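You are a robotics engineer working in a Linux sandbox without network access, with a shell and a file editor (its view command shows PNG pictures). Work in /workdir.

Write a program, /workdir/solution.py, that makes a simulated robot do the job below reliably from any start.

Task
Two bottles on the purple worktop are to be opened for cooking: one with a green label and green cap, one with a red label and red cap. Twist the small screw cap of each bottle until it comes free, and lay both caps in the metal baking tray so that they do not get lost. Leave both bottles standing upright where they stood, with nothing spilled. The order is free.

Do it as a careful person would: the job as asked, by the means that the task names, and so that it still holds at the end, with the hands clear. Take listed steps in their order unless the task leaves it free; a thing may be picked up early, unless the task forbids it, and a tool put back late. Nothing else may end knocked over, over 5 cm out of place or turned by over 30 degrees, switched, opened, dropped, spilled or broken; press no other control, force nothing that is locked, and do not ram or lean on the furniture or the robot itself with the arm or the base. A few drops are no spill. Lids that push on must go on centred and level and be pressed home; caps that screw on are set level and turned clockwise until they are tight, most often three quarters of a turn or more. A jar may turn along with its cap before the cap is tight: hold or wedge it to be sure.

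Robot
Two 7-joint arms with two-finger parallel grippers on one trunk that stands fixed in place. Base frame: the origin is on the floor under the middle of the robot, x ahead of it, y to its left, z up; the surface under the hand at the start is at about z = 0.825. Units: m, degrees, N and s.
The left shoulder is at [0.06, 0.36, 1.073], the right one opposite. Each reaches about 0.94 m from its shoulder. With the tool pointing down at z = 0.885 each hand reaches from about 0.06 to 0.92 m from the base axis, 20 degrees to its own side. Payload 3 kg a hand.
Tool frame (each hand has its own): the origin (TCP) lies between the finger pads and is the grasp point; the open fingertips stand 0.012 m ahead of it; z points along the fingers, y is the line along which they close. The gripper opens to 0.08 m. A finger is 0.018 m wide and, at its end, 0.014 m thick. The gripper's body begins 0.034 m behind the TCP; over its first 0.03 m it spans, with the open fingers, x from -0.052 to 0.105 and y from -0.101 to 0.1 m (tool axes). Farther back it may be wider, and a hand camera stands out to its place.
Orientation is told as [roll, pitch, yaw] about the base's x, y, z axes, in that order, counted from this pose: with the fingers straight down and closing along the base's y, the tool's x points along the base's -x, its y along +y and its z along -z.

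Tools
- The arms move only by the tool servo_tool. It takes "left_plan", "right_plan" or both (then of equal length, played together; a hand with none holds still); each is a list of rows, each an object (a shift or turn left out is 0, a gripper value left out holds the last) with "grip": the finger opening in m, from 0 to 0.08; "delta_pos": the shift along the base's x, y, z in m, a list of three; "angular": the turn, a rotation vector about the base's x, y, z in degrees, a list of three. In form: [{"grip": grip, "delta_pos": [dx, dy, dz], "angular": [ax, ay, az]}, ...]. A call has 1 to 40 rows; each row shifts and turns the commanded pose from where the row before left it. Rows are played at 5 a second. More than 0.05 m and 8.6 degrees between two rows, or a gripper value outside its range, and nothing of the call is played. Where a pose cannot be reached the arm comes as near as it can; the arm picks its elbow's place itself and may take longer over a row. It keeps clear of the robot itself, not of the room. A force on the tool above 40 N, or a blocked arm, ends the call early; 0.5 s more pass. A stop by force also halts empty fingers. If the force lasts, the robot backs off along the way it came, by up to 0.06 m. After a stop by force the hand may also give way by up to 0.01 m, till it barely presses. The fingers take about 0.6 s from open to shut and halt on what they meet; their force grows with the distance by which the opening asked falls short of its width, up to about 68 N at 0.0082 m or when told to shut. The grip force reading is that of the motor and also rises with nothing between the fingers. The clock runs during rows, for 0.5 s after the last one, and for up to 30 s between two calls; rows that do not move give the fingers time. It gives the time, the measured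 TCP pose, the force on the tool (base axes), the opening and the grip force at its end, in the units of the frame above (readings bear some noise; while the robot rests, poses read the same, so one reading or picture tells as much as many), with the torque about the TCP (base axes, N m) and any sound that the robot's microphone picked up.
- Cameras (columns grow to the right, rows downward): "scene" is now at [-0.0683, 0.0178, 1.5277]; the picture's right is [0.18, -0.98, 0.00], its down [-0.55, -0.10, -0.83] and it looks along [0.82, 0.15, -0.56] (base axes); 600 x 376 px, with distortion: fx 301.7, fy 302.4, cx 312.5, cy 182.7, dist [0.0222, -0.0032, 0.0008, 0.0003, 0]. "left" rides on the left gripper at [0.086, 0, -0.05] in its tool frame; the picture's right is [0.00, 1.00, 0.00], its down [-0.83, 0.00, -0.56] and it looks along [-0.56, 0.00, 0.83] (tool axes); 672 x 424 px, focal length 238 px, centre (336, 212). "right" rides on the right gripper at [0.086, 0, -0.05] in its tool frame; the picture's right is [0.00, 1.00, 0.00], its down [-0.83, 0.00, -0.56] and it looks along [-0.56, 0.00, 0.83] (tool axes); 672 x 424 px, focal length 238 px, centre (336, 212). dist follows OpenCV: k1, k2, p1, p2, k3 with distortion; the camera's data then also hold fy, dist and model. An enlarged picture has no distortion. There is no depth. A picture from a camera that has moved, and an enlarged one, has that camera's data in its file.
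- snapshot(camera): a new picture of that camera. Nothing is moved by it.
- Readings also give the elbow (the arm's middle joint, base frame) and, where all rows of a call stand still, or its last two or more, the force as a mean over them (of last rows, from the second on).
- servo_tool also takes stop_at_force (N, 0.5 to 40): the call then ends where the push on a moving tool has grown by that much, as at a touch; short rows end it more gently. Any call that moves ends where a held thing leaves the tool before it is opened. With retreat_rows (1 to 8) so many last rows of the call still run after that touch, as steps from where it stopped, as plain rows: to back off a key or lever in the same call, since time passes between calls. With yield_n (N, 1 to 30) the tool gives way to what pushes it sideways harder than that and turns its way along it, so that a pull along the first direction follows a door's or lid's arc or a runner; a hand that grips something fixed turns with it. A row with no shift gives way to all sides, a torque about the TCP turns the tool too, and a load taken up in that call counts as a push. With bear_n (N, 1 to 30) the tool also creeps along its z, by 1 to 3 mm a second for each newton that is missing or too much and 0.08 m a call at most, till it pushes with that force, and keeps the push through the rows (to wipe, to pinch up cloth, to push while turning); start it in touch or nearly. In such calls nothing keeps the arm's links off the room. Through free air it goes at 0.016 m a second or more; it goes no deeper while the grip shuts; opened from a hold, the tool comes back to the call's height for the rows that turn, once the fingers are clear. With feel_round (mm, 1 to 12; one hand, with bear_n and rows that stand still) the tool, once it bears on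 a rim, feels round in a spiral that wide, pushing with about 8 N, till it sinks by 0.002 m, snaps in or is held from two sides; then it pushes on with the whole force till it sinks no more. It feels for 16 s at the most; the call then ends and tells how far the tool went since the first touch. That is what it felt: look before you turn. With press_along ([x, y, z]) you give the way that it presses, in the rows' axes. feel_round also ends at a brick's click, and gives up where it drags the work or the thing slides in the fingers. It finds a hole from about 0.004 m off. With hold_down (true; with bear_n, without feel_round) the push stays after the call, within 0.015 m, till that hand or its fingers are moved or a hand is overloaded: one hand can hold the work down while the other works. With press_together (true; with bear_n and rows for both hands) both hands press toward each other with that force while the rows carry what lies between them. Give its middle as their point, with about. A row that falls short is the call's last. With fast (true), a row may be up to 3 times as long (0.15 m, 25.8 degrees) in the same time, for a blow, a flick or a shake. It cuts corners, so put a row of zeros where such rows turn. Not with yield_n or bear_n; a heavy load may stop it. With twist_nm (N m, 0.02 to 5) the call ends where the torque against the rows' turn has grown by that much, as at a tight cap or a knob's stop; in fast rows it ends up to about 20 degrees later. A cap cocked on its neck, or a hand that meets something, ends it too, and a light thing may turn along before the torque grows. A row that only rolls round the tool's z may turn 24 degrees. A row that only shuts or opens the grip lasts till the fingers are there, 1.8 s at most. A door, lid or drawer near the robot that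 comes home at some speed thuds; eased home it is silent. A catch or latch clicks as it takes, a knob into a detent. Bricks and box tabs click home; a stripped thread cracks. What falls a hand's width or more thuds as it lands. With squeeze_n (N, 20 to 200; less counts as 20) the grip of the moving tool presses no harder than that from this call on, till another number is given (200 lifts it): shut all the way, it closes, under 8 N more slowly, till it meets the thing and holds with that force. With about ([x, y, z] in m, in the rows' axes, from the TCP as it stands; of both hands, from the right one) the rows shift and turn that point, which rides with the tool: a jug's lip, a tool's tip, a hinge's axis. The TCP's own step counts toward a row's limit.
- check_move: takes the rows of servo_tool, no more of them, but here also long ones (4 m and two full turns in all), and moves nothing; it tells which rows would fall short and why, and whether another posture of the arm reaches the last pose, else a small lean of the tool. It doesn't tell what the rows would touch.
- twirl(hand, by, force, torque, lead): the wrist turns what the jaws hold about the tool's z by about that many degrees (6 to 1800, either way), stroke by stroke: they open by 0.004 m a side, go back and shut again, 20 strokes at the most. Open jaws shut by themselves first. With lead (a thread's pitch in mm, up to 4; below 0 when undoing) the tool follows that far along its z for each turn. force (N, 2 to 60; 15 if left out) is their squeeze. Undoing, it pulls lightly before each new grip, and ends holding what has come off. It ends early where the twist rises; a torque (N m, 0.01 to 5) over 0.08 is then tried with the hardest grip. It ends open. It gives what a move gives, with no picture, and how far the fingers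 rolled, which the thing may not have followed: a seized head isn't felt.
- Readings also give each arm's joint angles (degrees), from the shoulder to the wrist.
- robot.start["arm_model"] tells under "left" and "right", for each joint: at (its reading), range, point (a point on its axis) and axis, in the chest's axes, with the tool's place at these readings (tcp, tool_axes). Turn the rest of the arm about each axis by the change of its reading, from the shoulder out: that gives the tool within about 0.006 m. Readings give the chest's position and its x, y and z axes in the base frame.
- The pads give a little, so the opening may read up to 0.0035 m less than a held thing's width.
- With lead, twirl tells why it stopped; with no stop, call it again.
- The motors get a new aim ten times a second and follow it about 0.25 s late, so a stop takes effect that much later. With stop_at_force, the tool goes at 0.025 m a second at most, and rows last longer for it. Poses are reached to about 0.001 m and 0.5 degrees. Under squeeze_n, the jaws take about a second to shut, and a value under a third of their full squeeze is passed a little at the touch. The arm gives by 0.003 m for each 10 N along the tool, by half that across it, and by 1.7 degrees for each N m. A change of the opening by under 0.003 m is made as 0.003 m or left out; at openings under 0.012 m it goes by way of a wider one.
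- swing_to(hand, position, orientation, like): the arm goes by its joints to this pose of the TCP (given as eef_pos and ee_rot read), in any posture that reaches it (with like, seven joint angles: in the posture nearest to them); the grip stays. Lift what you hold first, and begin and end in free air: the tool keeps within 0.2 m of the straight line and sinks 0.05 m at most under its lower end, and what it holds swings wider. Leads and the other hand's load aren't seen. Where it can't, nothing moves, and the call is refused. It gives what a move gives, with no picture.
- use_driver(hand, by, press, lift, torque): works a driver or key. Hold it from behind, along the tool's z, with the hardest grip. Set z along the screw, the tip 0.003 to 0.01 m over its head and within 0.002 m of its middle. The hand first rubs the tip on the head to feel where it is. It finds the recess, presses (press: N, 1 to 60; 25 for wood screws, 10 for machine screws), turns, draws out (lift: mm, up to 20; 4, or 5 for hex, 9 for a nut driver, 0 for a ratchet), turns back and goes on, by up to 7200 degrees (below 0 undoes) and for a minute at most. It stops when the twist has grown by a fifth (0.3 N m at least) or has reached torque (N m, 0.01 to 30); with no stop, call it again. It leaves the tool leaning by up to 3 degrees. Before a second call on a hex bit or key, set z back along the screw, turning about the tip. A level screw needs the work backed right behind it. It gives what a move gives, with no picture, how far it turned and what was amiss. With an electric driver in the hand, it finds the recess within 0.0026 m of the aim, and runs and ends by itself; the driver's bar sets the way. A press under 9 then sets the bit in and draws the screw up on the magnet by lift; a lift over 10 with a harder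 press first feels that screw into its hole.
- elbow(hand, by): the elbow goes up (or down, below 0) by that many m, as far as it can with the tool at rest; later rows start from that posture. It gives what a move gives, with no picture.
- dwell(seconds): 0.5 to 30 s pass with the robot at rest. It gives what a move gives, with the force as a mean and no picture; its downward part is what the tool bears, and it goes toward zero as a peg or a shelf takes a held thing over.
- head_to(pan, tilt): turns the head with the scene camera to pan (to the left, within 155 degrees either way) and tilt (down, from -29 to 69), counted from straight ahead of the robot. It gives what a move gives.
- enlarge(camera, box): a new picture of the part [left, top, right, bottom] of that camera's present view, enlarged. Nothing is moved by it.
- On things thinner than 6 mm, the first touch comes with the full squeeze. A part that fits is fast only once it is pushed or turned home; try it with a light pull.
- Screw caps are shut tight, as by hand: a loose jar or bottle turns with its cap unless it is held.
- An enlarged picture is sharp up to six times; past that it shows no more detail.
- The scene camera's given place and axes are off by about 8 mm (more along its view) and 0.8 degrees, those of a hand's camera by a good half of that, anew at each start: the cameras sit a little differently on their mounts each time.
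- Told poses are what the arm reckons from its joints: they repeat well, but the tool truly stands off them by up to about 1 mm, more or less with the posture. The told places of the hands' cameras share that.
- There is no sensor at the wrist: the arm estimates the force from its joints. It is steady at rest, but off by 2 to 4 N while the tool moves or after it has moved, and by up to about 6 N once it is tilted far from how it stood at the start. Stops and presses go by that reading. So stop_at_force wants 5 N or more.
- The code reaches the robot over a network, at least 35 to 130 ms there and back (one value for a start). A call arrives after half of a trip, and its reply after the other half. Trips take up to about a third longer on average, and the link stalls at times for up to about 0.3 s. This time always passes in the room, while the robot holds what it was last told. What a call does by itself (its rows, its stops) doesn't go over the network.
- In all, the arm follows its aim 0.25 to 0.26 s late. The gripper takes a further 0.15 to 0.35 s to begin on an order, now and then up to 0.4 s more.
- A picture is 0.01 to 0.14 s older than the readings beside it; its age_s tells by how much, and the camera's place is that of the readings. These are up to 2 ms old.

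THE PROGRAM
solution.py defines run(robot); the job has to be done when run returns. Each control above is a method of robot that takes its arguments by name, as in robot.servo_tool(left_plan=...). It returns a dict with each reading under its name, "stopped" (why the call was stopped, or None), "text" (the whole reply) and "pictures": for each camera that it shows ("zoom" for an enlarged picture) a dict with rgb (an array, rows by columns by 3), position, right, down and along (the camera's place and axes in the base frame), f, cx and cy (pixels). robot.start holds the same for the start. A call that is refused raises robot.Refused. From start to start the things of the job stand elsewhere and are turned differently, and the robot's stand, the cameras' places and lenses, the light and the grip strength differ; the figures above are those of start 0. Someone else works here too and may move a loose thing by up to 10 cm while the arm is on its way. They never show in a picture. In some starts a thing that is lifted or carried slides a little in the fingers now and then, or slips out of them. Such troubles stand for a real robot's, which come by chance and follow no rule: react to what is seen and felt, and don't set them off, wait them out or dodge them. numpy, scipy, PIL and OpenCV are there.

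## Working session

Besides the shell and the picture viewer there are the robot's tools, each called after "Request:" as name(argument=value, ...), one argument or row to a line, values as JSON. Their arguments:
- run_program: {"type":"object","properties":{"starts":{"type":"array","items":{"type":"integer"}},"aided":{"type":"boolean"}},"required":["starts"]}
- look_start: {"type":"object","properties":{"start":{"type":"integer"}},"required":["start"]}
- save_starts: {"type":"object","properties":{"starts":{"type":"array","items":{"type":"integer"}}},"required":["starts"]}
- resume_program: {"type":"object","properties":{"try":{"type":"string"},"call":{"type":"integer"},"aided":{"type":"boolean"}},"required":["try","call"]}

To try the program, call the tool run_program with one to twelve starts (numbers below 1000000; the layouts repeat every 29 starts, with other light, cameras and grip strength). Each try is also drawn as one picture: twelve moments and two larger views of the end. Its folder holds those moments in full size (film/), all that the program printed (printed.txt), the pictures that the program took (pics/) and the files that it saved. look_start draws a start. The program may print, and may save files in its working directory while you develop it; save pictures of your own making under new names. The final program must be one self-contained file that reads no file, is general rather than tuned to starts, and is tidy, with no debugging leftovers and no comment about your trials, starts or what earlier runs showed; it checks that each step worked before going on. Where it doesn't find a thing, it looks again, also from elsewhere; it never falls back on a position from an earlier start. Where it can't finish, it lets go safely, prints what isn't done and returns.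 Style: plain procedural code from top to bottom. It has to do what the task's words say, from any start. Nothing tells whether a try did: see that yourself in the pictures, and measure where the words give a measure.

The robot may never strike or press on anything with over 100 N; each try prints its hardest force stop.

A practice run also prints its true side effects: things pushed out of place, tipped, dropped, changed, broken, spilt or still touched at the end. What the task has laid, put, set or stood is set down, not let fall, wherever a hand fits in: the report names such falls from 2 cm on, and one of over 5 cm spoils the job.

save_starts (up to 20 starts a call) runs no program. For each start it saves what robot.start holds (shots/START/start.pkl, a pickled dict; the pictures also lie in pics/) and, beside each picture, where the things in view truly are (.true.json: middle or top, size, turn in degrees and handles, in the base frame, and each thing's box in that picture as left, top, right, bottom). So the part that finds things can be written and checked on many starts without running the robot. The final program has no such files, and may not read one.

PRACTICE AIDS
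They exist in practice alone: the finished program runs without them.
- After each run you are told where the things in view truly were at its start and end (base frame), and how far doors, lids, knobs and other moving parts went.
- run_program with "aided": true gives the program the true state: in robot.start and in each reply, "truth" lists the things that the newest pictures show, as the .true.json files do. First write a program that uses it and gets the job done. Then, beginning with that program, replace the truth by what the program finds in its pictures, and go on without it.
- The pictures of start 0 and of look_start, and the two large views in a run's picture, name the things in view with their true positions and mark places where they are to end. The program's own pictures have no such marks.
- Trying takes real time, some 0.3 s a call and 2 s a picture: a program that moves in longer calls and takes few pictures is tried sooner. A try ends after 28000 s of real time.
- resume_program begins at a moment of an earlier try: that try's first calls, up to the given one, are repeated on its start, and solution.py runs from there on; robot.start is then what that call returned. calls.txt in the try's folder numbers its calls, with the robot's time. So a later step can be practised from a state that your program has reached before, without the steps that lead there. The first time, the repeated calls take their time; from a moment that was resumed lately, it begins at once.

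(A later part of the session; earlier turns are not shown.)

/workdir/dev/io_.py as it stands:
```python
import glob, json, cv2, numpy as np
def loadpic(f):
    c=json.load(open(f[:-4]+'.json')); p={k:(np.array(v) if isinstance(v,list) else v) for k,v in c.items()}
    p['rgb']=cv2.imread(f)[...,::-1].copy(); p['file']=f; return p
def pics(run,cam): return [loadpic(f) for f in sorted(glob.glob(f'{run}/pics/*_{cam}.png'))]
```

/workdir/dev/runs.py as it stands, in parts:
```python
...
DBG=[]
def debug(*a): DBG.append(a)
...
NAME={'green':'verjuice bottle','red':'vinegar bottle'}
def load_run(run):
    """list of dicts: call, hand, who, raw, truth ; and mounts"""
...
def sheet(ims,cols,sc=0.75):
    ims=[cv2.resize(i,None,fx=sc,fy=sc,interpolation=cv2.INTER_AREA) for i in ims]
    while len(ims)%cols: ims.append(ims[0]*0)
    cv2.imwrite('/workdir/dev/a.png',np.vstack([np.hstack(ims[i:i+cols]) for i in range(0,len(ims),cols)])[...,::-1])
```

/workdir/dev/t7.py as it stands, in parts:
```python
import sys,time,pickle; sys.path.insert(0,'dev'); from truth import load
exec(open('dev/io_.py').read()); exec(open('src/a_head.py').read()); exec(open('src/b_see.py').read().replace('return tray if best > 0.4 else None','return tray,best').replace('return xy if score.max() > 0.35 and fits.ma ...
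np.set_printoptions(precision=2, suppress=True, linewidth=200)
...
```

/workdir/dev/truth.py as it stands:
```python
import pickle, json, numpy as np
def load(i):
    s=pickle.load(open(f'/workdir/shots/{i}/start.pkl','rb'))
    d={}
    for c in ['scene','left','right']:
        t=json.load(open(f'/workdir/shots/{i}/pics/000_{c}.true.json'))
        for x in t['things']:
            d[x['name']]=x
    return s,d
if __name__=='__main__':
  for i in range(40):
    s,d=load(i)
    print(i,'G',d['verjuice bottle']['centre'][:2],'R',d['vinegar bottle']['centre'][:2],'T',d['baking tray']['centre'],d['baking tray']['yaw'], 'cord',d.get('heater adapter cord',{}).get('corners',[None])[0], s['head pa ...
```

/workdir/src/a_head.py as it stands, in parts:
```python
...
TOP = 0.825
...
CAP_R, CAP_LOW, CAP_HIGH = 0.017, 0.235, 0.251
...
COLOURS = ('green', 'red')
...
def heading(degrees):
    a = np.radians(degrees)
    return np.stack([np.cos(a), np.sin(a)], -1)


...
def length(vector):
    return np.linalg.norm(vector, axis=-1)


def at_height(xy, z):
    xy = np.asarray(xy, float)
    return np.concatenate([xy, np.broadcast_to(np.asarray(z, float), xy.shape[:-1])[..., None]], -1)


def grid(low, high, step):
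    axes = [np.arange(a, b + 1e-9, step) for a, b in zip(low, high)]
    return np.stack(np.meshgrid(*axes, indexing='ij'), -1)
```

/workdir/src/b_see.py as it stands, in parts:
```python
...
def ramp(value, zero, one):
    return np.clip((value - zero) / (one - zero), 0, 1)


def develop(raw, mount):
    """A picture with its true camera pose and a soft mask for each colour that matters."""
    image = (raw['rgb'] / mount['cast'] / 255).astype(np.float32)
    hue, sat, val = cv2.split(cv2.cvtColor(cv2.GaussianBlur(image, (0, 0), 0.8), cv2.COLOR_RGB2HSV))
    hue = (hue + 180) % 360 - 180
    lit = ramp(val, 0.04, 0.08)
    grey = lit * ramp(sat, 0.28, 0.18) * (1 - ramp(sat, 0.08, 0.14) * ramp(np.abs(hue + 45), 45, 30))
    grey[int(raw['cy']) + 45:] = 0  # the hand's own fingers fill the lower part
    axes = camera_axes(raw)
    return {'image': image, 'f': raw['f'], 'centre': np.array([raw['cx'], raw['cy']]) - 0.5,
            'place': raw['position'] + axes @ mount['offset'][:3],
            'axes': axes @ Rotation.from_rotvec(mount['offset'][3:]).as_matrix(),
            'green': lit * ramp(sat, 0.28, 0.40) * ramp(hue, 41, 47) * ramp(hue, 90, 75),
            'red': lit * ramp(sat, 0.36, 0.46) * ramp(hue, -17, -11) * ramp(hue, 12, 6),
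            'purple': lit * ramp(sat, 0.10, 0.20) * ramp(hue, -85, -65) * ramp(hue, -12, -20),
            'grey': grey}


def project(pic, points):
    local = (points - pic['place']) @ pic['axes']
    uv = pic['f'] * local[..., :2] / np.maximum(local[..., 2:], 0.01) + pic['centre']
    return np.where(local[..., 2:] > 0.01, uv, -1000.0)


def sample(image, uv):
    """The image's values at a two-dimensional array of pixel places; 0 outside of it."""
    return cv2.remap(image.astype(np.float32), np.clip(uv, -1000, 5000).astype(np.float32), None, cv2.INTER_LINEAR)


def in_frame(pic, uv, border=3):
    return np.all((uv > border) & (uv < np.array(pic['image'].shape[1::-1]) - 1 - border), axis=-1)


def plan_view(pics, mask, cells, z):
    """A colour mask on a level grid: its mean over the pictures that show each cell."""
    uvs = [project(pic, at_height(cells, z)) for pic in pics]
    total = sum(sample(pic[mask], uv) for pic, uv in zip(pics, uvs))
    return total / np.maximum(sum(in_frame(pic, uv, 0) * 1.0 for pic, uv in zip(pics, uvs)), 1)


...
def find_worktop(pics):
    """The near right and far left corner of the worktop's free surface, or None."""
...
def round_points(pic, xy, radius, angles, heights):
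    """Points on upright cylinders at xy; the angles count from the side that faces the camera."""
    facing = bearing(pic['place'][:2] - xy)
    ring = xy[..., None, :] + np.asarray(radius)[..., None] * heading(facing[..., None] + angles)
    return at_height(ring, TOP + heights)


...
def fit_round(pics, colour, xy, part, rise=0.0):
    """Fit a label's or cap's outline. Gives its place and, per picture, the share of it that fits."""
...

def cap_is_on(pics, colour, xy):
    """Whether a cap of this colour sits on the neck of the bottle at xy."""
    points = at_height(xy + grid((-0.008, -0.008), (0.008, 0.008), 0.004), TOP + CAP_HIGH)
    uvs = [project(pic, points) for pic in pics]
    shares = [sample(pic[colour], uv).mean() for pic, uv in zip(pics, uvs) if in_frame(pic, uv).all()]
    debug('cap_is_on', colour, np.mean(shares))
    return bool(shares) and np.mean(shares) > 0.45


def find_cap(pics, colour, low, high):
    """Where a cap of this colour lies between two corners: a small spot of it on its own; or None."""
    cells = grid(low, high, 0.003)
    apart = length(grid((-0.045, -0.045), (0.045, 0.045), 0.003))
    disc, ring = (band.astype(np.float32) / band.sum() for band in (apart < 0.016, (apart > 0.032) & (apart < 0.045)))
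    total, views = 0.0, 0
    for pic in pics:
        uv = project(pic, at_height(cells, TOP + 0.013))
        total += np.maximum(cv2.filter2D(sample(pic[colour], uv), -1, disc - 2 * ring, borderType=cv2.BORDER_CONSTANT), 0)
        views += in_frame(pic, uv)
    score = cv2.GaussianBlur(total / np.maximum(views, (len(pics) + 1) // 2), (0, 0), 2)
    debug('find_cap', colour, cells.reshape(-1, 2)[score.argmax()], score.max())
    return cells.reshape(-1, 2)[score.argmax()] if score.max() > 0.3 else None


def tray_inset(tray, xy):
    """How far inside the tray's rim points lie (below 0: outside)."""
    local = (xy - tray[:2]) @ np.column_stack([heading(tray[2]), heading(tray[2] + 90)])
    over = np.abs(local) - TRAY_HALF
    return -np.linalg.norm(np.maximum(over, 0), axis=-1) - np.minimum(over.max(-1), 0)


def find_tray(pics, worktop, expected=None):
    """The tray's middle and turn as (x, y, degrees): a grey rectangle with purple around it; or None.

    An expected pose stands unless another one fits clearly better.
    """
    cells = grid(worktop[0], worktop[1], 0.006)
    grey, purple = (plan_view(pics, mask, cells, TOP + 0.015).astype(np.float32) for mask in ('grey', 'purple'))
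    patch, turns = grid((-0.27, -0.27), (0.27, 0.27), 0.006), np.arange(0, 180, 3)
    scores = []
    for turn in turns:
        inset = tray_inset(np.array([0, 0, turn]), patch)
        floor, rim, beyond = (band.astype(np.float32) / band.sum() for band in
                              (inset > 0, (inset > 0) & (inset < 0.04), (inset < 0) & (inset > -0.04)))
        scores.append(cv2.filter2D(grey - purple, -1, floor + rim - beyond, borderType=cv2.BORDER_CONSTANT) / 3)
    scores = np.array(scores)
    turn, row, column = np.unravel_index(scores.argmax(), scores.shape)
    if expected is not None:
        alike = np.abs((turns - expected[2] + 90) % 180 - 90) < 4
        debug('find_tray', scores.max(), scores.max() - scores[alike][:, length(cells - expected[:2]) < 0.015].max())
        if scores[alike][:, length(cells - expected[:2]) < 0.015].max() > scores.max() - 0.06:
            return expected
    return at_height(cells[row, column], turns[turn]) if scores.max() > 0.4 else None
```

```bash
cd /workdir && python3 - <<'EOF'
import re
s=open('src/b_see.py').read()
old=s[s.index('def cap_is_on'):s.index('def find_cap')]
new='''def cap_is_on(pics, colour, xy):
    """Whether a cap of this colour sits on the neck of the bottle at xy, as most pictures have it."""
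    radii, angles, heights = np.meshgrid([0.4 * CAP_R, CAP_R], [-40, 0, 40], np.linspace(CAP_LOW + 0.005, CAP_HIGH, 4))
    uvs = [project(pic, round_points(pic, xy[None], radii.ravel(), angles.ravel(), heights.ravel())) for pic in pics]
    shares = [sample(pic[colour], uv).mean() for pic, uv in zip(pics, uvs) if in_frame(pic, uv).all()]
    debug('cap_is_on', colour, np.median(shares), len(shares))
    return bool(shares) and np.median(shares) > 0.15


'''
s=s.replace(old,new)
s=s.replace("if score.max() > 0.3 else None","if score.max() > 0.38 else None")
old=s[s.index("    if expected is not None:"):s.index("    return at_height(cells[row, column]")]
new='''    if expected is not None:
        alike = scores[np.abs((turns - expected[2] + 90) % 180 - 90) < 4][:, length(cells - expected[:2]) < 0.015]
        debug('find_tray', round(scores.max(), 2), round(scores.max() - alike.max(initial=-1), 2))
        if alike.max(initial=-1) > scores.max() - 0.07:
            return expected
'''
s=s.replace(old,new)
open('src/b_see.py','w').write(s)
EOF
cat > dev/t16.py <<'EOF'
exec(open('dev/runs.py').read())
for run in sorted(glob.glob('runs/00[67]_*')):
    R=load_run(run); first=[o['pic'] for o in R[:10]]; last=[o['pic'] for o in R[-10:]]
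    line=run[5:]+' '
    for pics,o in ((first,R[0]),(last,R[-1])):
        if o['who']!='survey': continue
        for c in COLOURS:
            tr=o['truth'][NAME[c]][:2]
            cap_is_on(pics,c,tr+0.002); line+=f" | {c[0]} on{DBG[-1][2]:.2f}/{DBG[-1][3]}"
    print(line)
    # cap fits
    T=[o for o in R if o['who']=='twist_off']
    for a,b in zip(T[::2],T[1::2]):
        for c in COLOURS:
            tr=a['truth'][NAME[c]][:2]
            F=[fit_round([a['pic'],b['pic']],c,tr+0.001,'cap',r) for r in (0,.007,.014)]
            if max(f[1].max() for f in F)>0.25 and length(a['pic']['place'][:2]-tr)<0.1: print('     cap',c,[(np.round((f[0]-at_height(tr,0))*1000,1).tolist(),f[1].round(2).tolist()) for f in F])
    L=[o for o in R if o['who']=='lay_cap']
    for a,b,d in zip(L[::3],L[1::3],L[2::3]):
        p=b['pic']; tool=p['place'][:2]-0.086*(p['axes']@np.array([0,-0.83,-0.56]))[:2]
        cells=tool+grid((-0.04,-0.04),(0.04,0.04),0.005)
        pur=plan_view([p],'purple',cells,TOP+0.005).mean(); gr=plan_view([p],'grey',cells,TOP+0.005).mean()
        out=[]
        for c in COLOURS:
            xy=find_cap([d['pic']],c,tool-0.06,tool+0.06); out.append((c[0],round(float(DBG[-1][3]),2),None if xy is None else ((xy-tool)*1000).round(1).tolist()))
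        print('     lay purple %.3f grey %.2f'%(pur,gr),out)
EOF
python3 dev/t16.py
```

```text
006_start22  | g on0.87/8 | r on1.00/8 | g on0.00/8 | r on0.00/8
     cap green [([-0.4, 1.0, 0.0], [0.25, 1.0]), ([-0.6, 1.2, 0.3], [0.25, 1.0]), ([5.3, -7.6, 14.0], [0.45, 0.02])]
     cap red [([-0.8, 1.0, -0.2], [0.39, 1.0]), ([-0.8, 1.0, -0.2], [0.41, 1.0]), ([2.6, -9.7, 14.0], [0.25, 0.07])]
     lay purple 0.000 grey 0.74 [('g', 0.85, [6.0, -3.0]), ('r', 0.0, None)]
     lay purple 0.000 grey 0.73 [('g', 0.05, None), ('r', 0.84, [-3.0, 3.0])]
007_start0  | g on1.00/8 | r on0.65/7 | g on0.00/8 | r on0.00/7
     cap green [([-0.2, -0.8, -2.4], [0.91, 1.0]), ([-0.2, -0.8, -2.5], [0.91, 1.0]), ([0.9, -1.1, 14.0], [0.12, 0.12])]
     cap red [([-0.6, -0.9, -2.3], [1.0, 0.98]), ([-0.6, -0.9, -2.4], [0.98, 0.98]), ([0.8, -0.7, 14.0], [0.16, 0.11])]
     lay purple 0.000 grey 0.89 [('g', 0.84, [0.0, 0.0]), ('r', 0.0, None)]
     lay purple 0.000 grey 0.89 [('g', 0.0, None), ('r', 0.45, [3.0, -6.0])]
007_start1  | g on0.86/8 | r on0.95/8 | g on0.00/8 | r on0.03/8
     cap green [([0.3, -1.9, -0.8], [1.0, 1.0]), ([0.3, -1.9, -1.1], [0.96, 1.0]), ([1.1, -2.4, 14.0], [0.2, 0.14])]
     cap red [([-1.9, -0.4, -1.9], [1.0, 1.0]), ([-1.9, -0.4, -2.0], [1.0, 1.0]), ([-1.1, -0.2, 14.0], [0.21, 0.16])]
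     lay purple 0.000 grey 0.80 [('g', 0.44, [9.0, -3.0]), ('r', 0.0, None)]
     lay purple 0.000 grey 0.82 [('g', 0.57, [54.0, 48.0]), ('r', 0.21, None)]
007_start10  | g on0.63/7 | r on1.00/10 | g on0.00/7 | r on0.90/10
     cap green [([0.4, -1.7, -1.1], [0.98, 0.98]), ([0.4, -1.7, -1.1], [0.98, 0.98]), ([1.7, -2.6, 14.0], [0.14, 0.16])]
     cap red [([-1.4, -2.4, -0.8], [1.0, 1.0]), ([-1.4, -2.5, -0.9], [1.0, 1.0]), ([-1.2, -3.4, 14.0], [0.14, 0.21])]
     lay purple 0.000 grey 0.87 [('g', 0.84, [-3.0, 0.0]), ('r', 0.0, None)]
007_start11  | g on1.00/8 | r on0.99/9 | g on0.00/8 | r on0.00/9
     cap green [([0.2, 0.5, -1.1], [0.91, 1.0]), ([0.2, 0.5, -1.2], [0.91, 1.0]), ([0.2, 0.8, 14.0], [0.2, 0.23])]
     cap green [([1.1, -2.3, -0.0], [0.4, 0.04]), ([3.0, -4.2, 7.0], [0.4, 0.0]), ([3.8, -5.1, 14.0], [0.38, 0.0])]
     cap red [([0.3, 1.2, -1.8], [1.0, 1.0]), ([0.3, 1.1, -1.9], [1.0, 1.0]), ([0.8, -0.4, 14.0], [0.09, 0.16])]
     lay purple 0.000 grey 0.87 [('g', 0.35, None), ('r', 0.0, None)]
     lay purple 0.000 grey 0.86 [('g', 0.07, None), ('r', 0.19, None)]
007_start14  | g on0.89/8 | r on0.93/8 | g on0.00/8 | r on0.00/8
     cap green [([-0.4, -0.3, -1.3], [1.0, 1.0]), ([-0.4, -0.3, -1.4], [1.0, 1.0]), ([0.6, -0.9, 14.0], [0.18, 0.21])]
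     cap red [([-0.7, 0.5, -1.3], [0.98, 1.0]), ([-0.7, 0.5, -1.4], [0.98, 1.0]), ([-0.1, 0.6, 14.0], [0.2, 0.23])]
     lay purple 0.000 grey 0.90 [('g', 0.84, [-6.0, 6.0]), ('r', 0.0, None)]
     lay purple 0.000 grey 0.92 [('g', 0.0, None), ('r', 0.09, None)]
007_start17  | g on1.00/9 | r on0.77/7 | g on0.00/9 | r on0.00/7
     cap red [([0.9, 0.1, -3.6], [1.0, 0.95]), ([0.9, 0.0, -3.6], [1.0, 0.95]), ([2.0, -0.8, 14.0], [0.12, 0.09])]
     cap green [([-0.0, -1.3, -2.8], [0.88, 1.0]), ([-0.0, -1.3, -2.8], [0.88, 1.0]), ([0.9, -1.5, 14.0], [0.12, 0.11])]
     lay purple 0.000 grey 0.88 [('g', 0.0, None), ('r', 0.76, [0.0, 0.0])]
     lay purple 0.000 grey 0.89 [('g', 0.49, [6.0, -3.0]), ('r', 0.65, [51.0, 48.0])]
007_start18  | g on1.00/8 | r on0.99/8 | g on0.00/8 | r on0.99/8
     cap green [([0.2, -0.3, -1.6], [1.0, 1.0]), ([0.2, -0.3, -1.7], [1.0, 1.0]), ([0.6, -1.2, 14.0], [0.14, 0.18])]
     lay purple 0.000 grey 0.77 [('g', 0.84, [3.0, 3.0]), ('r', 0.0, None)]
007_start19  | g on0.88/8 | r on0.86/8 | g on0.00/8 | r on0.00/8
     cap green [([-0.9, -1.3, -2.1], [0.95, 1.0]), ([-0.9, -1.3, -2.1], [0.91, 1.0]), ([0.1, -2.2, 14.0], [0.12, 0.14])]
     cap red [([-0.7, -1.7, -2.5], [0.96, 0.95]), ([-0.7, -1.7, -2.5], [0.96, 0.95]), ([-0.0, -1.4, 14.0], [0.18, 0.14])]
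     lay purple 0.000 grey 0.83 [('g', 0.41, [12.0, -6.0]), ('r', 0.0, None)]
     lay purple 0.000 grey 0.86 [('g', 0.0, None), ('r', 0.17, None)]
007_start23  | g on0.89/9 | r on0.91/8 | g on0.00/7 | r on0.00/5
007_start24  | g on1.00/8 | r on0.62/9 | g on0.00/8 | r on0.00/9
     cap green [([-0.6, 1.4, -3.2], [1.0, 1.0]), ([-0.6, 1.3, -3.2], [1.0, 1.0]), ([0.6, 1.1, 14.0], [0.12, 0.16])]
     cap red [([0.5, 1.9, -2.9], [1.0, 1.0]), ([0.5, 1.9, -3.0], [1.0, 1.0]), ([1.3, 0.5, 14.0], [0.12, 0.16])]
     lay purple 0.000 grey 0.84 [('g', 0.83, [0.0, 0.0]), ('r', 0.0, None)]
     lay purple 0.000 grey 0.87 [('g', 0.1, None), ('r', 0.82, [3.0, 0.0])]
007_start26  | g on0.98/8 | r on0.76/8 | g on0.00/8 | r on0.00/8
     cap red [([-0.0, -0.9, -0.9], [0.98, 1.0]), ([0.0, -0.9, -0.9], [0.98, 1.0]), ([-0.0, -0.9, -1.0], [0.98, 1.0])]
     cap green [([0.3, -0.8, -0.7], [0.93, 0.95]), ([0.3, -0.8, -0.7], [0.93, 0.95]), ([0.3, -0.8, -0.8], [0.93, 0.95])]
     lay purple 0.000 grey 0.87 [('g', 0.0, None), ('r', 0.12, None)]
     lay purple 0.000 grey 0.87 [('g', 0.84, [3.0, 0.0]), ('r', 0.06, None)]
007_start7  | g on0.99/9 | r on0.67/7 | g on0.00/9 | r onnan/0
     cap green [([0.0, 0.4, -1.2], [0.96, 1.0]), ([0.0, 0.4, -1.2], [0.96, 1.0]), ([0.9, -0.3, 14.0], [0.14, 0.2])]
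     lay purple 0.000 grey 0.87 [('g', 0.34, None), ('r', 0.0, None)]
numpy/_core/fromnumeric.py:3860: RuntimeWarning: Mean of empty slice.
  return _methods._mean(a, axis=axis, dtype=dtype,
numpy/_core/_methods.py:144: RuntimeWarning: invalid value encountered in scalar divide
  ret = ret.dtype.type(ret / rcount)
```

```bash
cd /workdir && cat > dev/t17.py <<'EOF'
exec(open('dev/runs.py').read())
ims=[]
for run in ['runs/007_start11','runs/007_start14','runs/007_start19','runs/007_start26']:
    R=load_run(run)
    L=[o for o in R if o['who']=='lay_cap']
    for d in L[2::3]: ims.append(d['raw']['rgb'])
sheet(ims,3,0.75)
EOF
python3 dev/t17.py
```

```text
(no output)
```

View /workdir/dev/a.png

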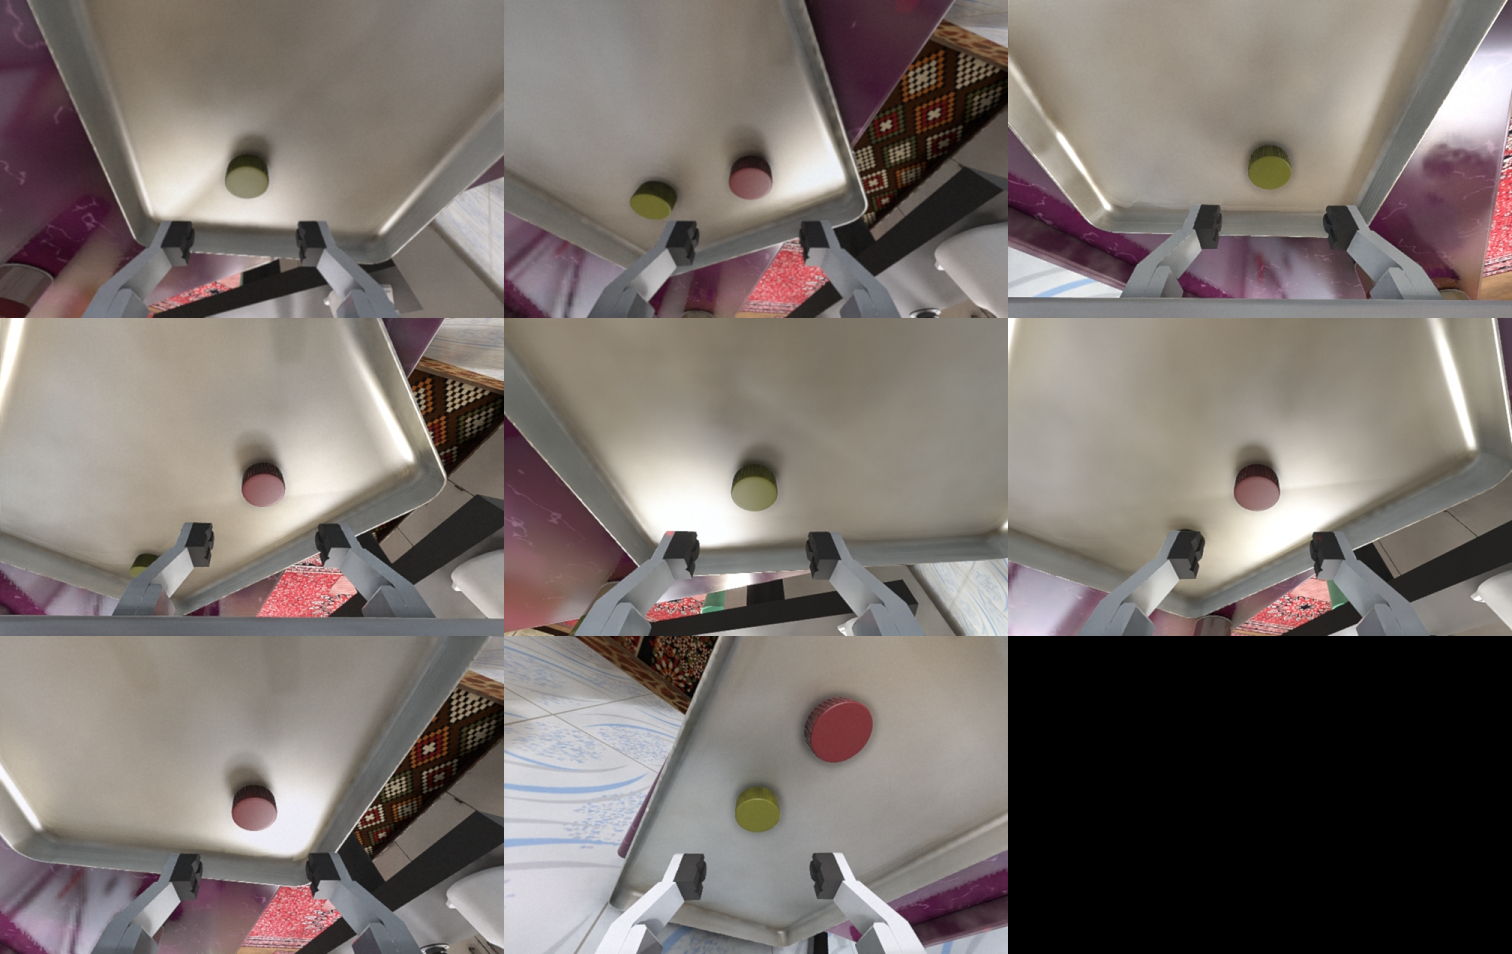

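```bash
cd /workdir && cat > dev/t17.py <<'EOF'
exec(open('dev/runs.py').read())
def hsv(p,pts):
    rgb=sample(p['image'],project(p,pts)).reshape(-1,1,3); h=cv2.cvtColor(rgb,cv2.COLOR_RGB2HSV).reshape(-1,3); h[:,0]=(h[:,0]+180)%360-180
    return np.median(h,0).round(2).tolist()
for run in sorted(glob.glob('runs/007_*')):
    R=load_run(run)
    L=[o for o in R if o['who']=='lay_cap']
    for d in L[2::3]:
        p=d['pic']; tool=p['place'][:2]-0.086*(p['axes']@np.array([0,-0.83,-0.56]))[:2]
        print(run[5:],hsv(p,at_height(tool+grid((-.006,-.006),(.006,.006),.002),TOP+.02)),'ring',hsv(p,at_height(tool+0.035*heading(np.arange(0,360,10))[None],TOP+.005)))
EOF
python3 dev/t17.py
```

```text
007_start0 [56.2400016784668, 0.6100000143051147, 0.4099999964237213] ring [35.15999984741211, 0.15000000596046448, 0.5799999833106995]
007_start0 [-0.14000000059604645, 0.4000000059604645, 0.4300000071525574] ring [34.279998779296875, 0.10999999940395355, 0.6899999976158142]
007_start1 [54.790000915527344, 0.33000001311302185, 0.5400000214576721] ring [33.38999938964844, 0.12999999523162842, 0.6499999761581421]
007_start1 [-0.9599999785423279, 0.27000001072883606, 0.5400000214576721] ring [33.56999969482422, 0.11999999731779099, 0.6499999761581421]
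007_start10 [55.529998779296875, 0.5600000023841858, 0.33000001311302185] ring [37.2400016784668, 0.14000000059604645, 0.5099999904632568]
007_start11 [52.34000015258789, 0.25999999046325684, 0.5199999809265137] ring [37.619998931884766, 0.11999999731779099, 0.6899999976158142]
007_start11 [2.5299999713897705, 0.28999999165534973, 0.5099999904632568] ring [37.11000061035156, 0.15000000596046448, 0.5699999928474426]
007_start14 [57.599998474121094, 0.5600000023841858, 0.41999998688697815] ring [35.08000183105469, 0.14000000059604645, 0.5799999833106995]
007_start14 [-0.4300000071525574, 0.3199999928474426, 0.5600000023841858] ring [37.029998779296875, 0.12999999523162842, 0.7400000095367432]
007_start17 [0.05999999865889549, 0.5, 0.3799999952316284] ring [35.369998931884766, 0.14000000059604645, 0.5699999928474426]
007_start17 [54.34000015258789, 0.3100000023841858, 0.5199999809265137] ring [40.16999816894531, 0.11999999731779099, 0.7300000190734863]
007_start18 [55.47999954223633, 0.5299999713897705, 0.4399999976158142] ring [35.869998931884766, 0.15000000596046448, 0.6000000238418579]
007_start19 [55.75, 0.27000001072883606, 0.5400000214576721] ring [35.849998474121094, 0.10000000149011612, 0.6499999761581421]
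007_start19 [1.4500000476837158, 0.23000000417232513, 0.5899999737739563] ring [38.400001525878906, 0.10000000149011612, 0.800000011920929]
007_start24 [55.9900016784668, 0.5899999737739563, 0.4000000059604645] ring [35.900001525878906, 0.17000000178813934, 0.5299999713897705]
007_start24 [-2.9200000762939453, 0.5799999833106995, 0.3700000047683716] ring [37.54999923706055, 0.05999999865889549, 0.46000000834465027]
007_start26 [0.8999999761581421, 0.28999999165534973, 0.5799999833106995] ring [33.560001373291016, 0.07000000029802322, 0.8700000047683716]
007_start26 [58.61000061035156, 0.5600000023841858, 0.4399999976158142] ring [61.88999938964844, 0.03999999910593033, 0.5699999928474426]
007_start7 [55.72999954223633, 0.23000000417232513, 0.6100000143051147] ring [32.63999938964844, 0.05999999865889549, 0.9200000166893005]
```

```bash
cd /workdir && python3 - <<'EOF'
s=open('src/b_see.py').read()
s=s.replace("""            'purple': lit""","""            'pale green': lit * ramp(sat, 0.14, 0.21) * ramp(hue, 44, 50) * ramp(hue, 75, 65),
            'pale red': lit * ramp(sat, 0.14, 0.21) * ramp(np.abs(hue + 1), 12, 7),
            'purple': lit""")
old=s[s.index('def find_cap'):s.index('def tray_inset')]
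new='''def find_cap(pics, colour, low, high):
    """Where a cap of this colour lies between two corners: a small spot of it on its own; or None."""
    cells = grid(low, high, 0.003)
    apart = length(grid((-0.045, -0.045), (0.045, 0.045), 0.003))
    bands = apart < 0.016, (apart > 0.032) & (apart < 0.045)
    disc, ring = (band.astype(np.float32) / band.sum() for band in bands)
    total, views = 0.0, 0
    for pic in pics:
        uv = project(pic, at_height(cells, TOP + 0.013))
        mask = sample(pic[f'pale {colour}'], uv)  # glare makes a cap's top pale
        total += np.maximum(cv2.filter2D(mask, -1, disc - 2 * ring, borderType=cv2.BORDER_CONSTANT), 0)
        views += in_frame(pic, uv)
    score = cv2.GaussianBlur(total / np.maximum(views, (len(pics) + 1) // 2), (0, 0), 2)
    debug('find_cap', colour, cells.reshape(-1, 2)[score.argmax()], round(score.max(), 2))
    return cells.reshape(-1, 2)[score.argmax()] if score.max() > 0.38 else None


'''
s=s.replace(old,new).replace("np.median(shares) > 0.15","np.median(shares) > 0.25")
open('src/b_see.py','w').write(s)
EOF
cat > dev/t16.py <<'EOF'
exec(open('dev/runs.py').read())
for run in sorted(glob.glob('runs/00[67]_*')):
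    R=load_run(run); first=[o['pic'] for o in R[:10]]; last=[o['pic'] for o in R[-10:]]; wt=find_worktop(first)
    line=run[5:]+' '
    for pics,o in ((first,R[0]),(last,R[-1])):
        if o['who']!='survey': continue
        for c in COLOURS:
            find_cap(pics,c,*wt); line+=f" | {c[0]} {DBG[-1][3]:.2f}"
    L=[o for o in R if o['who']=='lay_cap']
    for a,b,d in zip(L[::3],L[1::3],L[2::3]):
        p=b['pic']; tool=p['place'][:2]-0.086*(p['axes']@np.array([0,-0.83,-0.56]))[:2]
        out=[]
        for c in COLOURS:
            xy=find_cap([d['pic']],c,tool-0.06,tool+0.06); out.append((c[0],round(float(DBG[-1][3]),2),None if xy is None else ((xy-tool)*1000).round(1).tolist()))
        line+='\n        '+str(out)
    print(line)
EOF
python3 dev/t16.py
```

```text
006_start22  | g 0.13 | r 0.24 | g 0.67 | r 0.62
        [('g', 0.87, [6.0, -3.0]), ('r', 0.0, None)]
        [('g', 0.07, None), ('r', 0.86, [-3.0, 3.0])]
007_start0  | g 0.20 | r 0.22 | g 0.86 | r 0.84
        [('g', 0.85, [0.0, 0.0]), ('r', 0.0, None)]
        [('g', 0.0, None), ('r', 0.82, [0.0, 0.0])]
007_start1  | g 0.13 | r 0.15 | g 0.79 | r 0.73
        [('g', 0.85, [3.0, 3.0]), ('r', 0.0, None)]
        [('g', 0.62, [51.0, 48.0]), ('r', 0.81, [3.0, 3.0])]
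007_start10  | g 0.12 | r 0.17 | g 0.72 | r 0.18
        [('g', 0.86, [-3.0, 0.0]), ('r', 0.0, None)]
007_start11  | g 0.26 | r 0.17 | g 0.73 | r 0.78
        [('g', 0.84, [0.0, 6.0]), ('r', 0.0, None)]
        [('g', 0.07, None), ('r', 0.78, [3.0, 9.0])]
007_start14  | g 0.19 | r 0.13 | g 0.64 | r 0.71
        [('g', 0.86, [-6.0, 3.0]), ('r', 0.0, None)]
        [('g', 0.0, None), ('r', 0.76, [-9.0, 0.0])]
007_start17  | g 0.21 | r 0.15 | g 0.76 | r 0.64
        [('g', 0.0, None), ('r', 0.82, [0.0, 3.0])]
        [('g', 0.84, [0.0, 3.0]), ('r', 0.68, [48.0, 48.0])]
007_start18  | g 0.24 | r 0.20 | g 0.56 | r 0.17
        [('g', 0.86, [3.0, 3.0]), ('r', 0.0, None)]
007_start19  | g 0.15 | r 0.13 | g 0.85 | r 0.82
        [('g', 0.83, [3.0, 0.0]), ('r', 0.0, None)]
        [('g', 0.0, None), ('r', 0.78, [6.0, -3.0])]
007_start23  | g 0.18 | r 0.14 | g 0.54 | r 0.19
007_start24  | g 0.27 | r 0.17 | g 0.72 | r 0.78
        [('g', 0.85, [0.0, 3.0]), ('r', 0.03, None)]
        [('g', 0.12, None), ('r', 0.85, [3.0, 0.0])]
007_start26  | g 0.21 | r 0.20 | g 0.73 | r 0.54
        [('g', 0.0, None), ('r', 0.76, [0.0, 3.0])]
        [('g', 0.87, [3.0, 0.0]), ('r', 0.06, None)]
007_start7  | g 0.21 | r 0.13 | g 0.79 | r 0.10
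        [('g', 0.78, [-3.0, 0.0]), ('r', 0.0, None)]
```

```bash
cd /workdir && wc -l runs/007_start23/printed.txt runs/007_start23/calls.txt; tail -5 runs/007_start23/printed.txt | cut -c1-250; cat > dev/t17.py <<'EOF'
exec(open('dev/runs.py').read())
R=load_run('runs/007_start23'); print([(o['call'],o['who']) for o in R[-14:]])
sheet([o['raw']['rgb'] for o in R[-10:]],4,0.6)
EOF
python3 dev/t17.py
```

```text
  265 runs/007_start23/printed.txt
  237 runs/007_start23/calls.txt
  502 total
236 t=395.7 withdraw>set_down servo L [0.6414, 0.1283, 0.9557] [-0.1, -78.0, -51.8] F [-3.3, -0.5, -4.2] M [0.34, 0.16, 0.26] w 0.0624 49.9 q [2, 17, 12, 129, 130, 51, -157]
237 t=397.3 withdraw>grip servo L [0.6414, 0.1283, 0.9557] [-0.1, -78.0, -51.7] F [-3.1, -0.6, 2.4] M [0.3, 0.13, 0.16] w 0.0801 0.0 q [2, 17, 12, 129, 130, 51, -157]
238 t=400.3 withdraw servo L [0.5919, 0.191, 0.9558] [-0.2, -78.0, -51.7] F [-3.2, -0.9, 2.8] M [0.47, 0.18, -0.03] w 0.0801 0.0 q [-2, 9, 9, 141, 125, 58, -157]
239 t=403.1 withdraw servo L [0.5919, 0.1913, 1.2417] [-0.1, -78.0, -51.8] F [-3.2, 0.4, 1.4] M [0.17, 0.04, 0.09] w 0.0801 0.1 q [-1, -20, 10, 134, 101, 44, -112]
240 t=406.1 withdraw>swing swing L [0.4396, 0.4002, 1.2801] [-0.1, -18.1, -27.8] F [-1.8, 0.8, 1.4] M [0.13, -0.25, -0.1] w 0.0801 0.1 q [1, -40, -8, 129, 5, 76, -35]
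[(189, 'take_bottle>watch'), (190, 'take_bottle>watch'), (192, 'take_bottle>watch'), (193, 'take_bottle>watch'), (195, 'take_bottle>watch'), (197, 'survey'), (199, 'survey'), (201, 'survey'), (206, 'survey'), (208, 'survey'), (218, 'survey'), (220, 'survey'), (225, 'survey'), (229, 'survey')]
```

View /workdir/dev/a.png

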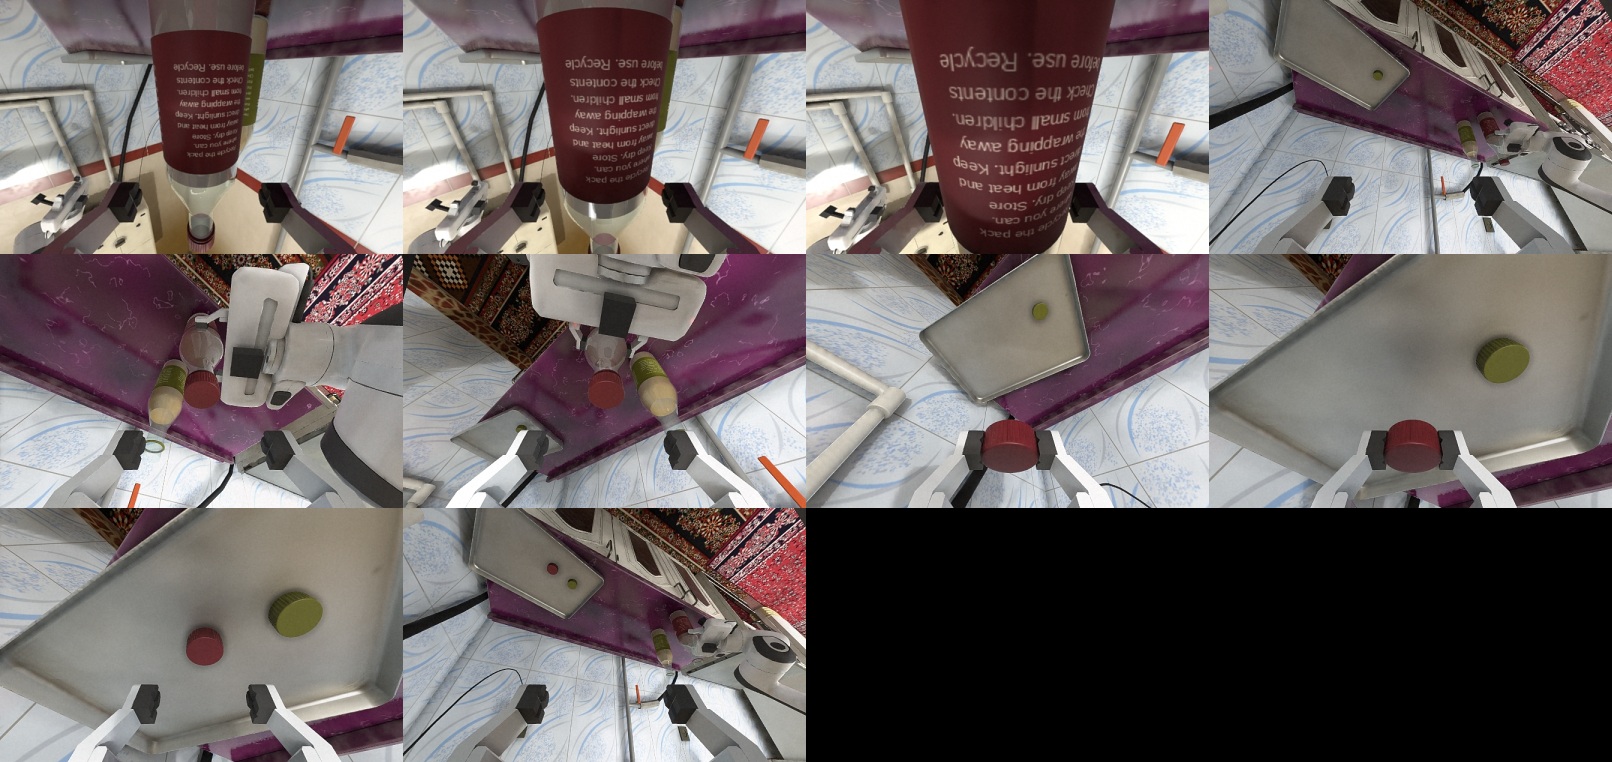

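```bash
cd /workdir && grep -h -B2 "Trouble" runs/007_start23/printed.txt | cut -c1-220; grep -c Trouble runs/007_*/printed.txt; python3 - <<'EOF'
import sys; sys.path.insert(0,'dev')
from truth import load
import numpy as np
for f in 'a_head b_see'.split(): exec(open(f'src/{f}.py').read())
for i in range(29):
    s,d=load(i); t=np.array([*d['baking tray']['centre'][:2],d['baking tray']['yaw']])
    g=grid((0.4,-1),(1.2,0.6),0.01).reshape(-1,2); g=g[tray_inset(t,g)>0.055]
    G,R=(np.array(d[n]['centre'][:2]) for n in ('verjuice bottle','vinegar bottle'))
    print(i,t,'reachR %.2f reachL %.2f'%(length(g-[0.06,-0.36]).min(),length(g-[0.06,0.36]).min()),'gaps %.3f %.3f %.3f'%(-tray_inset(t,G)-.034,-tray_inset(t,R)-.034,length(G-R)-.068))
EOF
```

```text
   # plan 5.9 R:g(1.8,[[0.74, 0.08, 104.8], [0.61, -0.17, 70.75]]) L:g*(1.0,[[0.61, -0.17, -62.47], [0.61, -0.17, -62.47]]) R:g(1.7,[[0.61, -0.17, 66.75], [0.74, 0.08, 100.8]]) L:r*(1.4,[[0.64, 0.13, -51.89], [0.61, 0.07
21 swing_to REFUSED it found no way there; nothing moved
Trouble: it found no way there; nothing moved
--
   # plan 5.9 R:g(1.8,[[0.74, 0.08, 104.8], [0.61, -0.17, 70.75]]) L:g*(1.0,[[0.61, -0.17, -62.47], [0.61, -0.17, -62.47]]) R:g(1.7,[[0.61, -0.17, 66.75], [0.74, 0.08, 100.8]]) L:r*(1.4,[[0.64, 0.13, -51.9], [0.61, 0.07,
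44 swing_to REFUSED it found no way there; nothing moved
Trouble: it found no way there; nothing moved
--
   # plan 5.9 R:g(1.8,[[0.74, 0.08, 104.8], [0.61, -0.17, 70.75]]) L:g*(1.0,[[0.61, -0.17, -62.47], [0.61, -0.17, -62.47]]) R:g(1.7,[[0.61, -0.17, 66.75], [0.74, 0.08, 100.8]]) L:r*(1.4,[[0.64, 0.13, -51.89], [0.61, 0.07
67 swing_to REFUSED it found no way there; nothing moved
Trouble: it found no way there; nothing moved
runs/007_start0/printed.txt:0
runs/007_start1/printed.txt:0
runs/007_start10/printed.txt:2
runs/007_start11/printed.txt:0
runs/007_start14/printed.txt:0
runs/007_start17/printed.txt:0
runs/007_start18/printed.txt:4
runs/007_start19/printed.txt:1
runs/007_start23/printed.txt:3
runs/007_start24/printed.txt:0
runs/007_start26/printed.txt:0
runs/007_start7/printed.txt:4
0 [ 6.63e-01 -1.38e-01  1.70e+02] reachR 0.50 reachL 0.65 gaps 0.341 0.083 0.279
1 [ 0.688 -0.414 54.   ] reachR 0.51 reachL 0.90 gaps 0.457 0.292 0.263
2 [  0.655  -0.141 -21.   ] reachR 0.50 reachL 0.64 gaps 0.297 0.152 0.203
3 [ 0.725 -0.431 47.   ] reachR 0.54 reachL 0.95 gaps 0.302 0.250 0.067
4 [  0.684  -0.463 -94.   ] reachR 0.56 reachL 0.90 gaps 0.559 0.203 0.314
5 [  0.789  -0.39  101.   ] reachR 0.64 reachL 0.91 gaps 0.407 0.175 0.181
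6 [   0.71    -0.403 -171.   ] reachR 0.52 reachL 0.88 gaps 0.379 0.106 0.264
7 [  0.765  -0.524 -54.   ] reachR 0.59 reachL 1.01 gaps 0.339 0.185 0.310
8 [ 0.719 -0.507 -7.   ] reachR 0.55 reachL 0.95 gaps 0.465 0.044 0.360
9 [  0.81   -0.396 -82.   ] reachR 0.66 reachL 0.93 gaps 0.185 0.183 0.213
10 [ 0.811 -0.28  95.   ] reachR 0.68 reachL 0.85 gaps 0.410 0.102 0.389
11 [  0.684  -0.515 136.   ] reachR 0.50 reachL 0.95 gaps 0.189 0.214 0.050
12 [   0.696   -0.459 -104.   ] reachR 0.57 reachL 0.91 gaps 0.593 0.271 0.292
13 [  0.727  -0.41  108.   ] reachR 0.56 reachL 0.88 gaps 0.215 0.352 0.134
14 [ 0.692 -0.49  56.   ] reachR 0.54 reachL 0.96 gaps 0.334 0.082 0.185
15 [  0.726  -0.431 -88.   ] reachR 0.59 reachL 0.89 gaps 0.139 0.115 0.087
16 [ 0.726 -0.247  6.   ] reachR 0.55 reachL 0.77 gaps 0.227 0.043 0.120
17 [  0.777  -0.431 -23.   ] reachR 0.59 reachL 0.93 gaps 0.166 0.190 0.171
18 [ 0.738 -0.473 -5.   ] reachR 0.56 reachL 0.94 gaps 0.394 0.061 0.265
19 [ 0.779 -0.325 74.   ] reachR 0.62 reachL 0.87 gaps 0.284 0.183 0.092
20 [  0.771  -0.293 124.   ] reachR 0.60 reachL 0.83 gaps 0.364 0.151 0.195
21 [ 0.759 -0.417 15.   ] reachR 0.56 reachL 0.93 gaps 0.543 0.398 0.247
22 [ 0.703 -0.497 73.   ] reachR 0.58 reachL 0.94 gaps 0.419 0.112 0.254
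23 [   0.68    -0.516 -104.   ] reachR 0.57 reachL 0.94 gaps 0.378 0.403 0.039
24 [   0.74    -0.593 -100.   ] reachR 0.64 reachL 1.03 gaps 0.463 0.291 0.181
25 [   0.732   -0.364 -110.   ] reachR 0.57 reachL 0.88 gaps 0.210 0.195 0.120
26 [  0.682  -0.604 -86.   ] reachR 0.56 reachL 1.01 gaps 0.141 0.173 0.156
27 [  0.711  -0.422 -12.   ] reachR 0.53 reachL 0.88 gaps 0.068 0.140 0.171
28 [ 0.76 -0.53 45.  ] reachR 0.60 reachL 1.05 gaps 0.215 0.285 0.069
```

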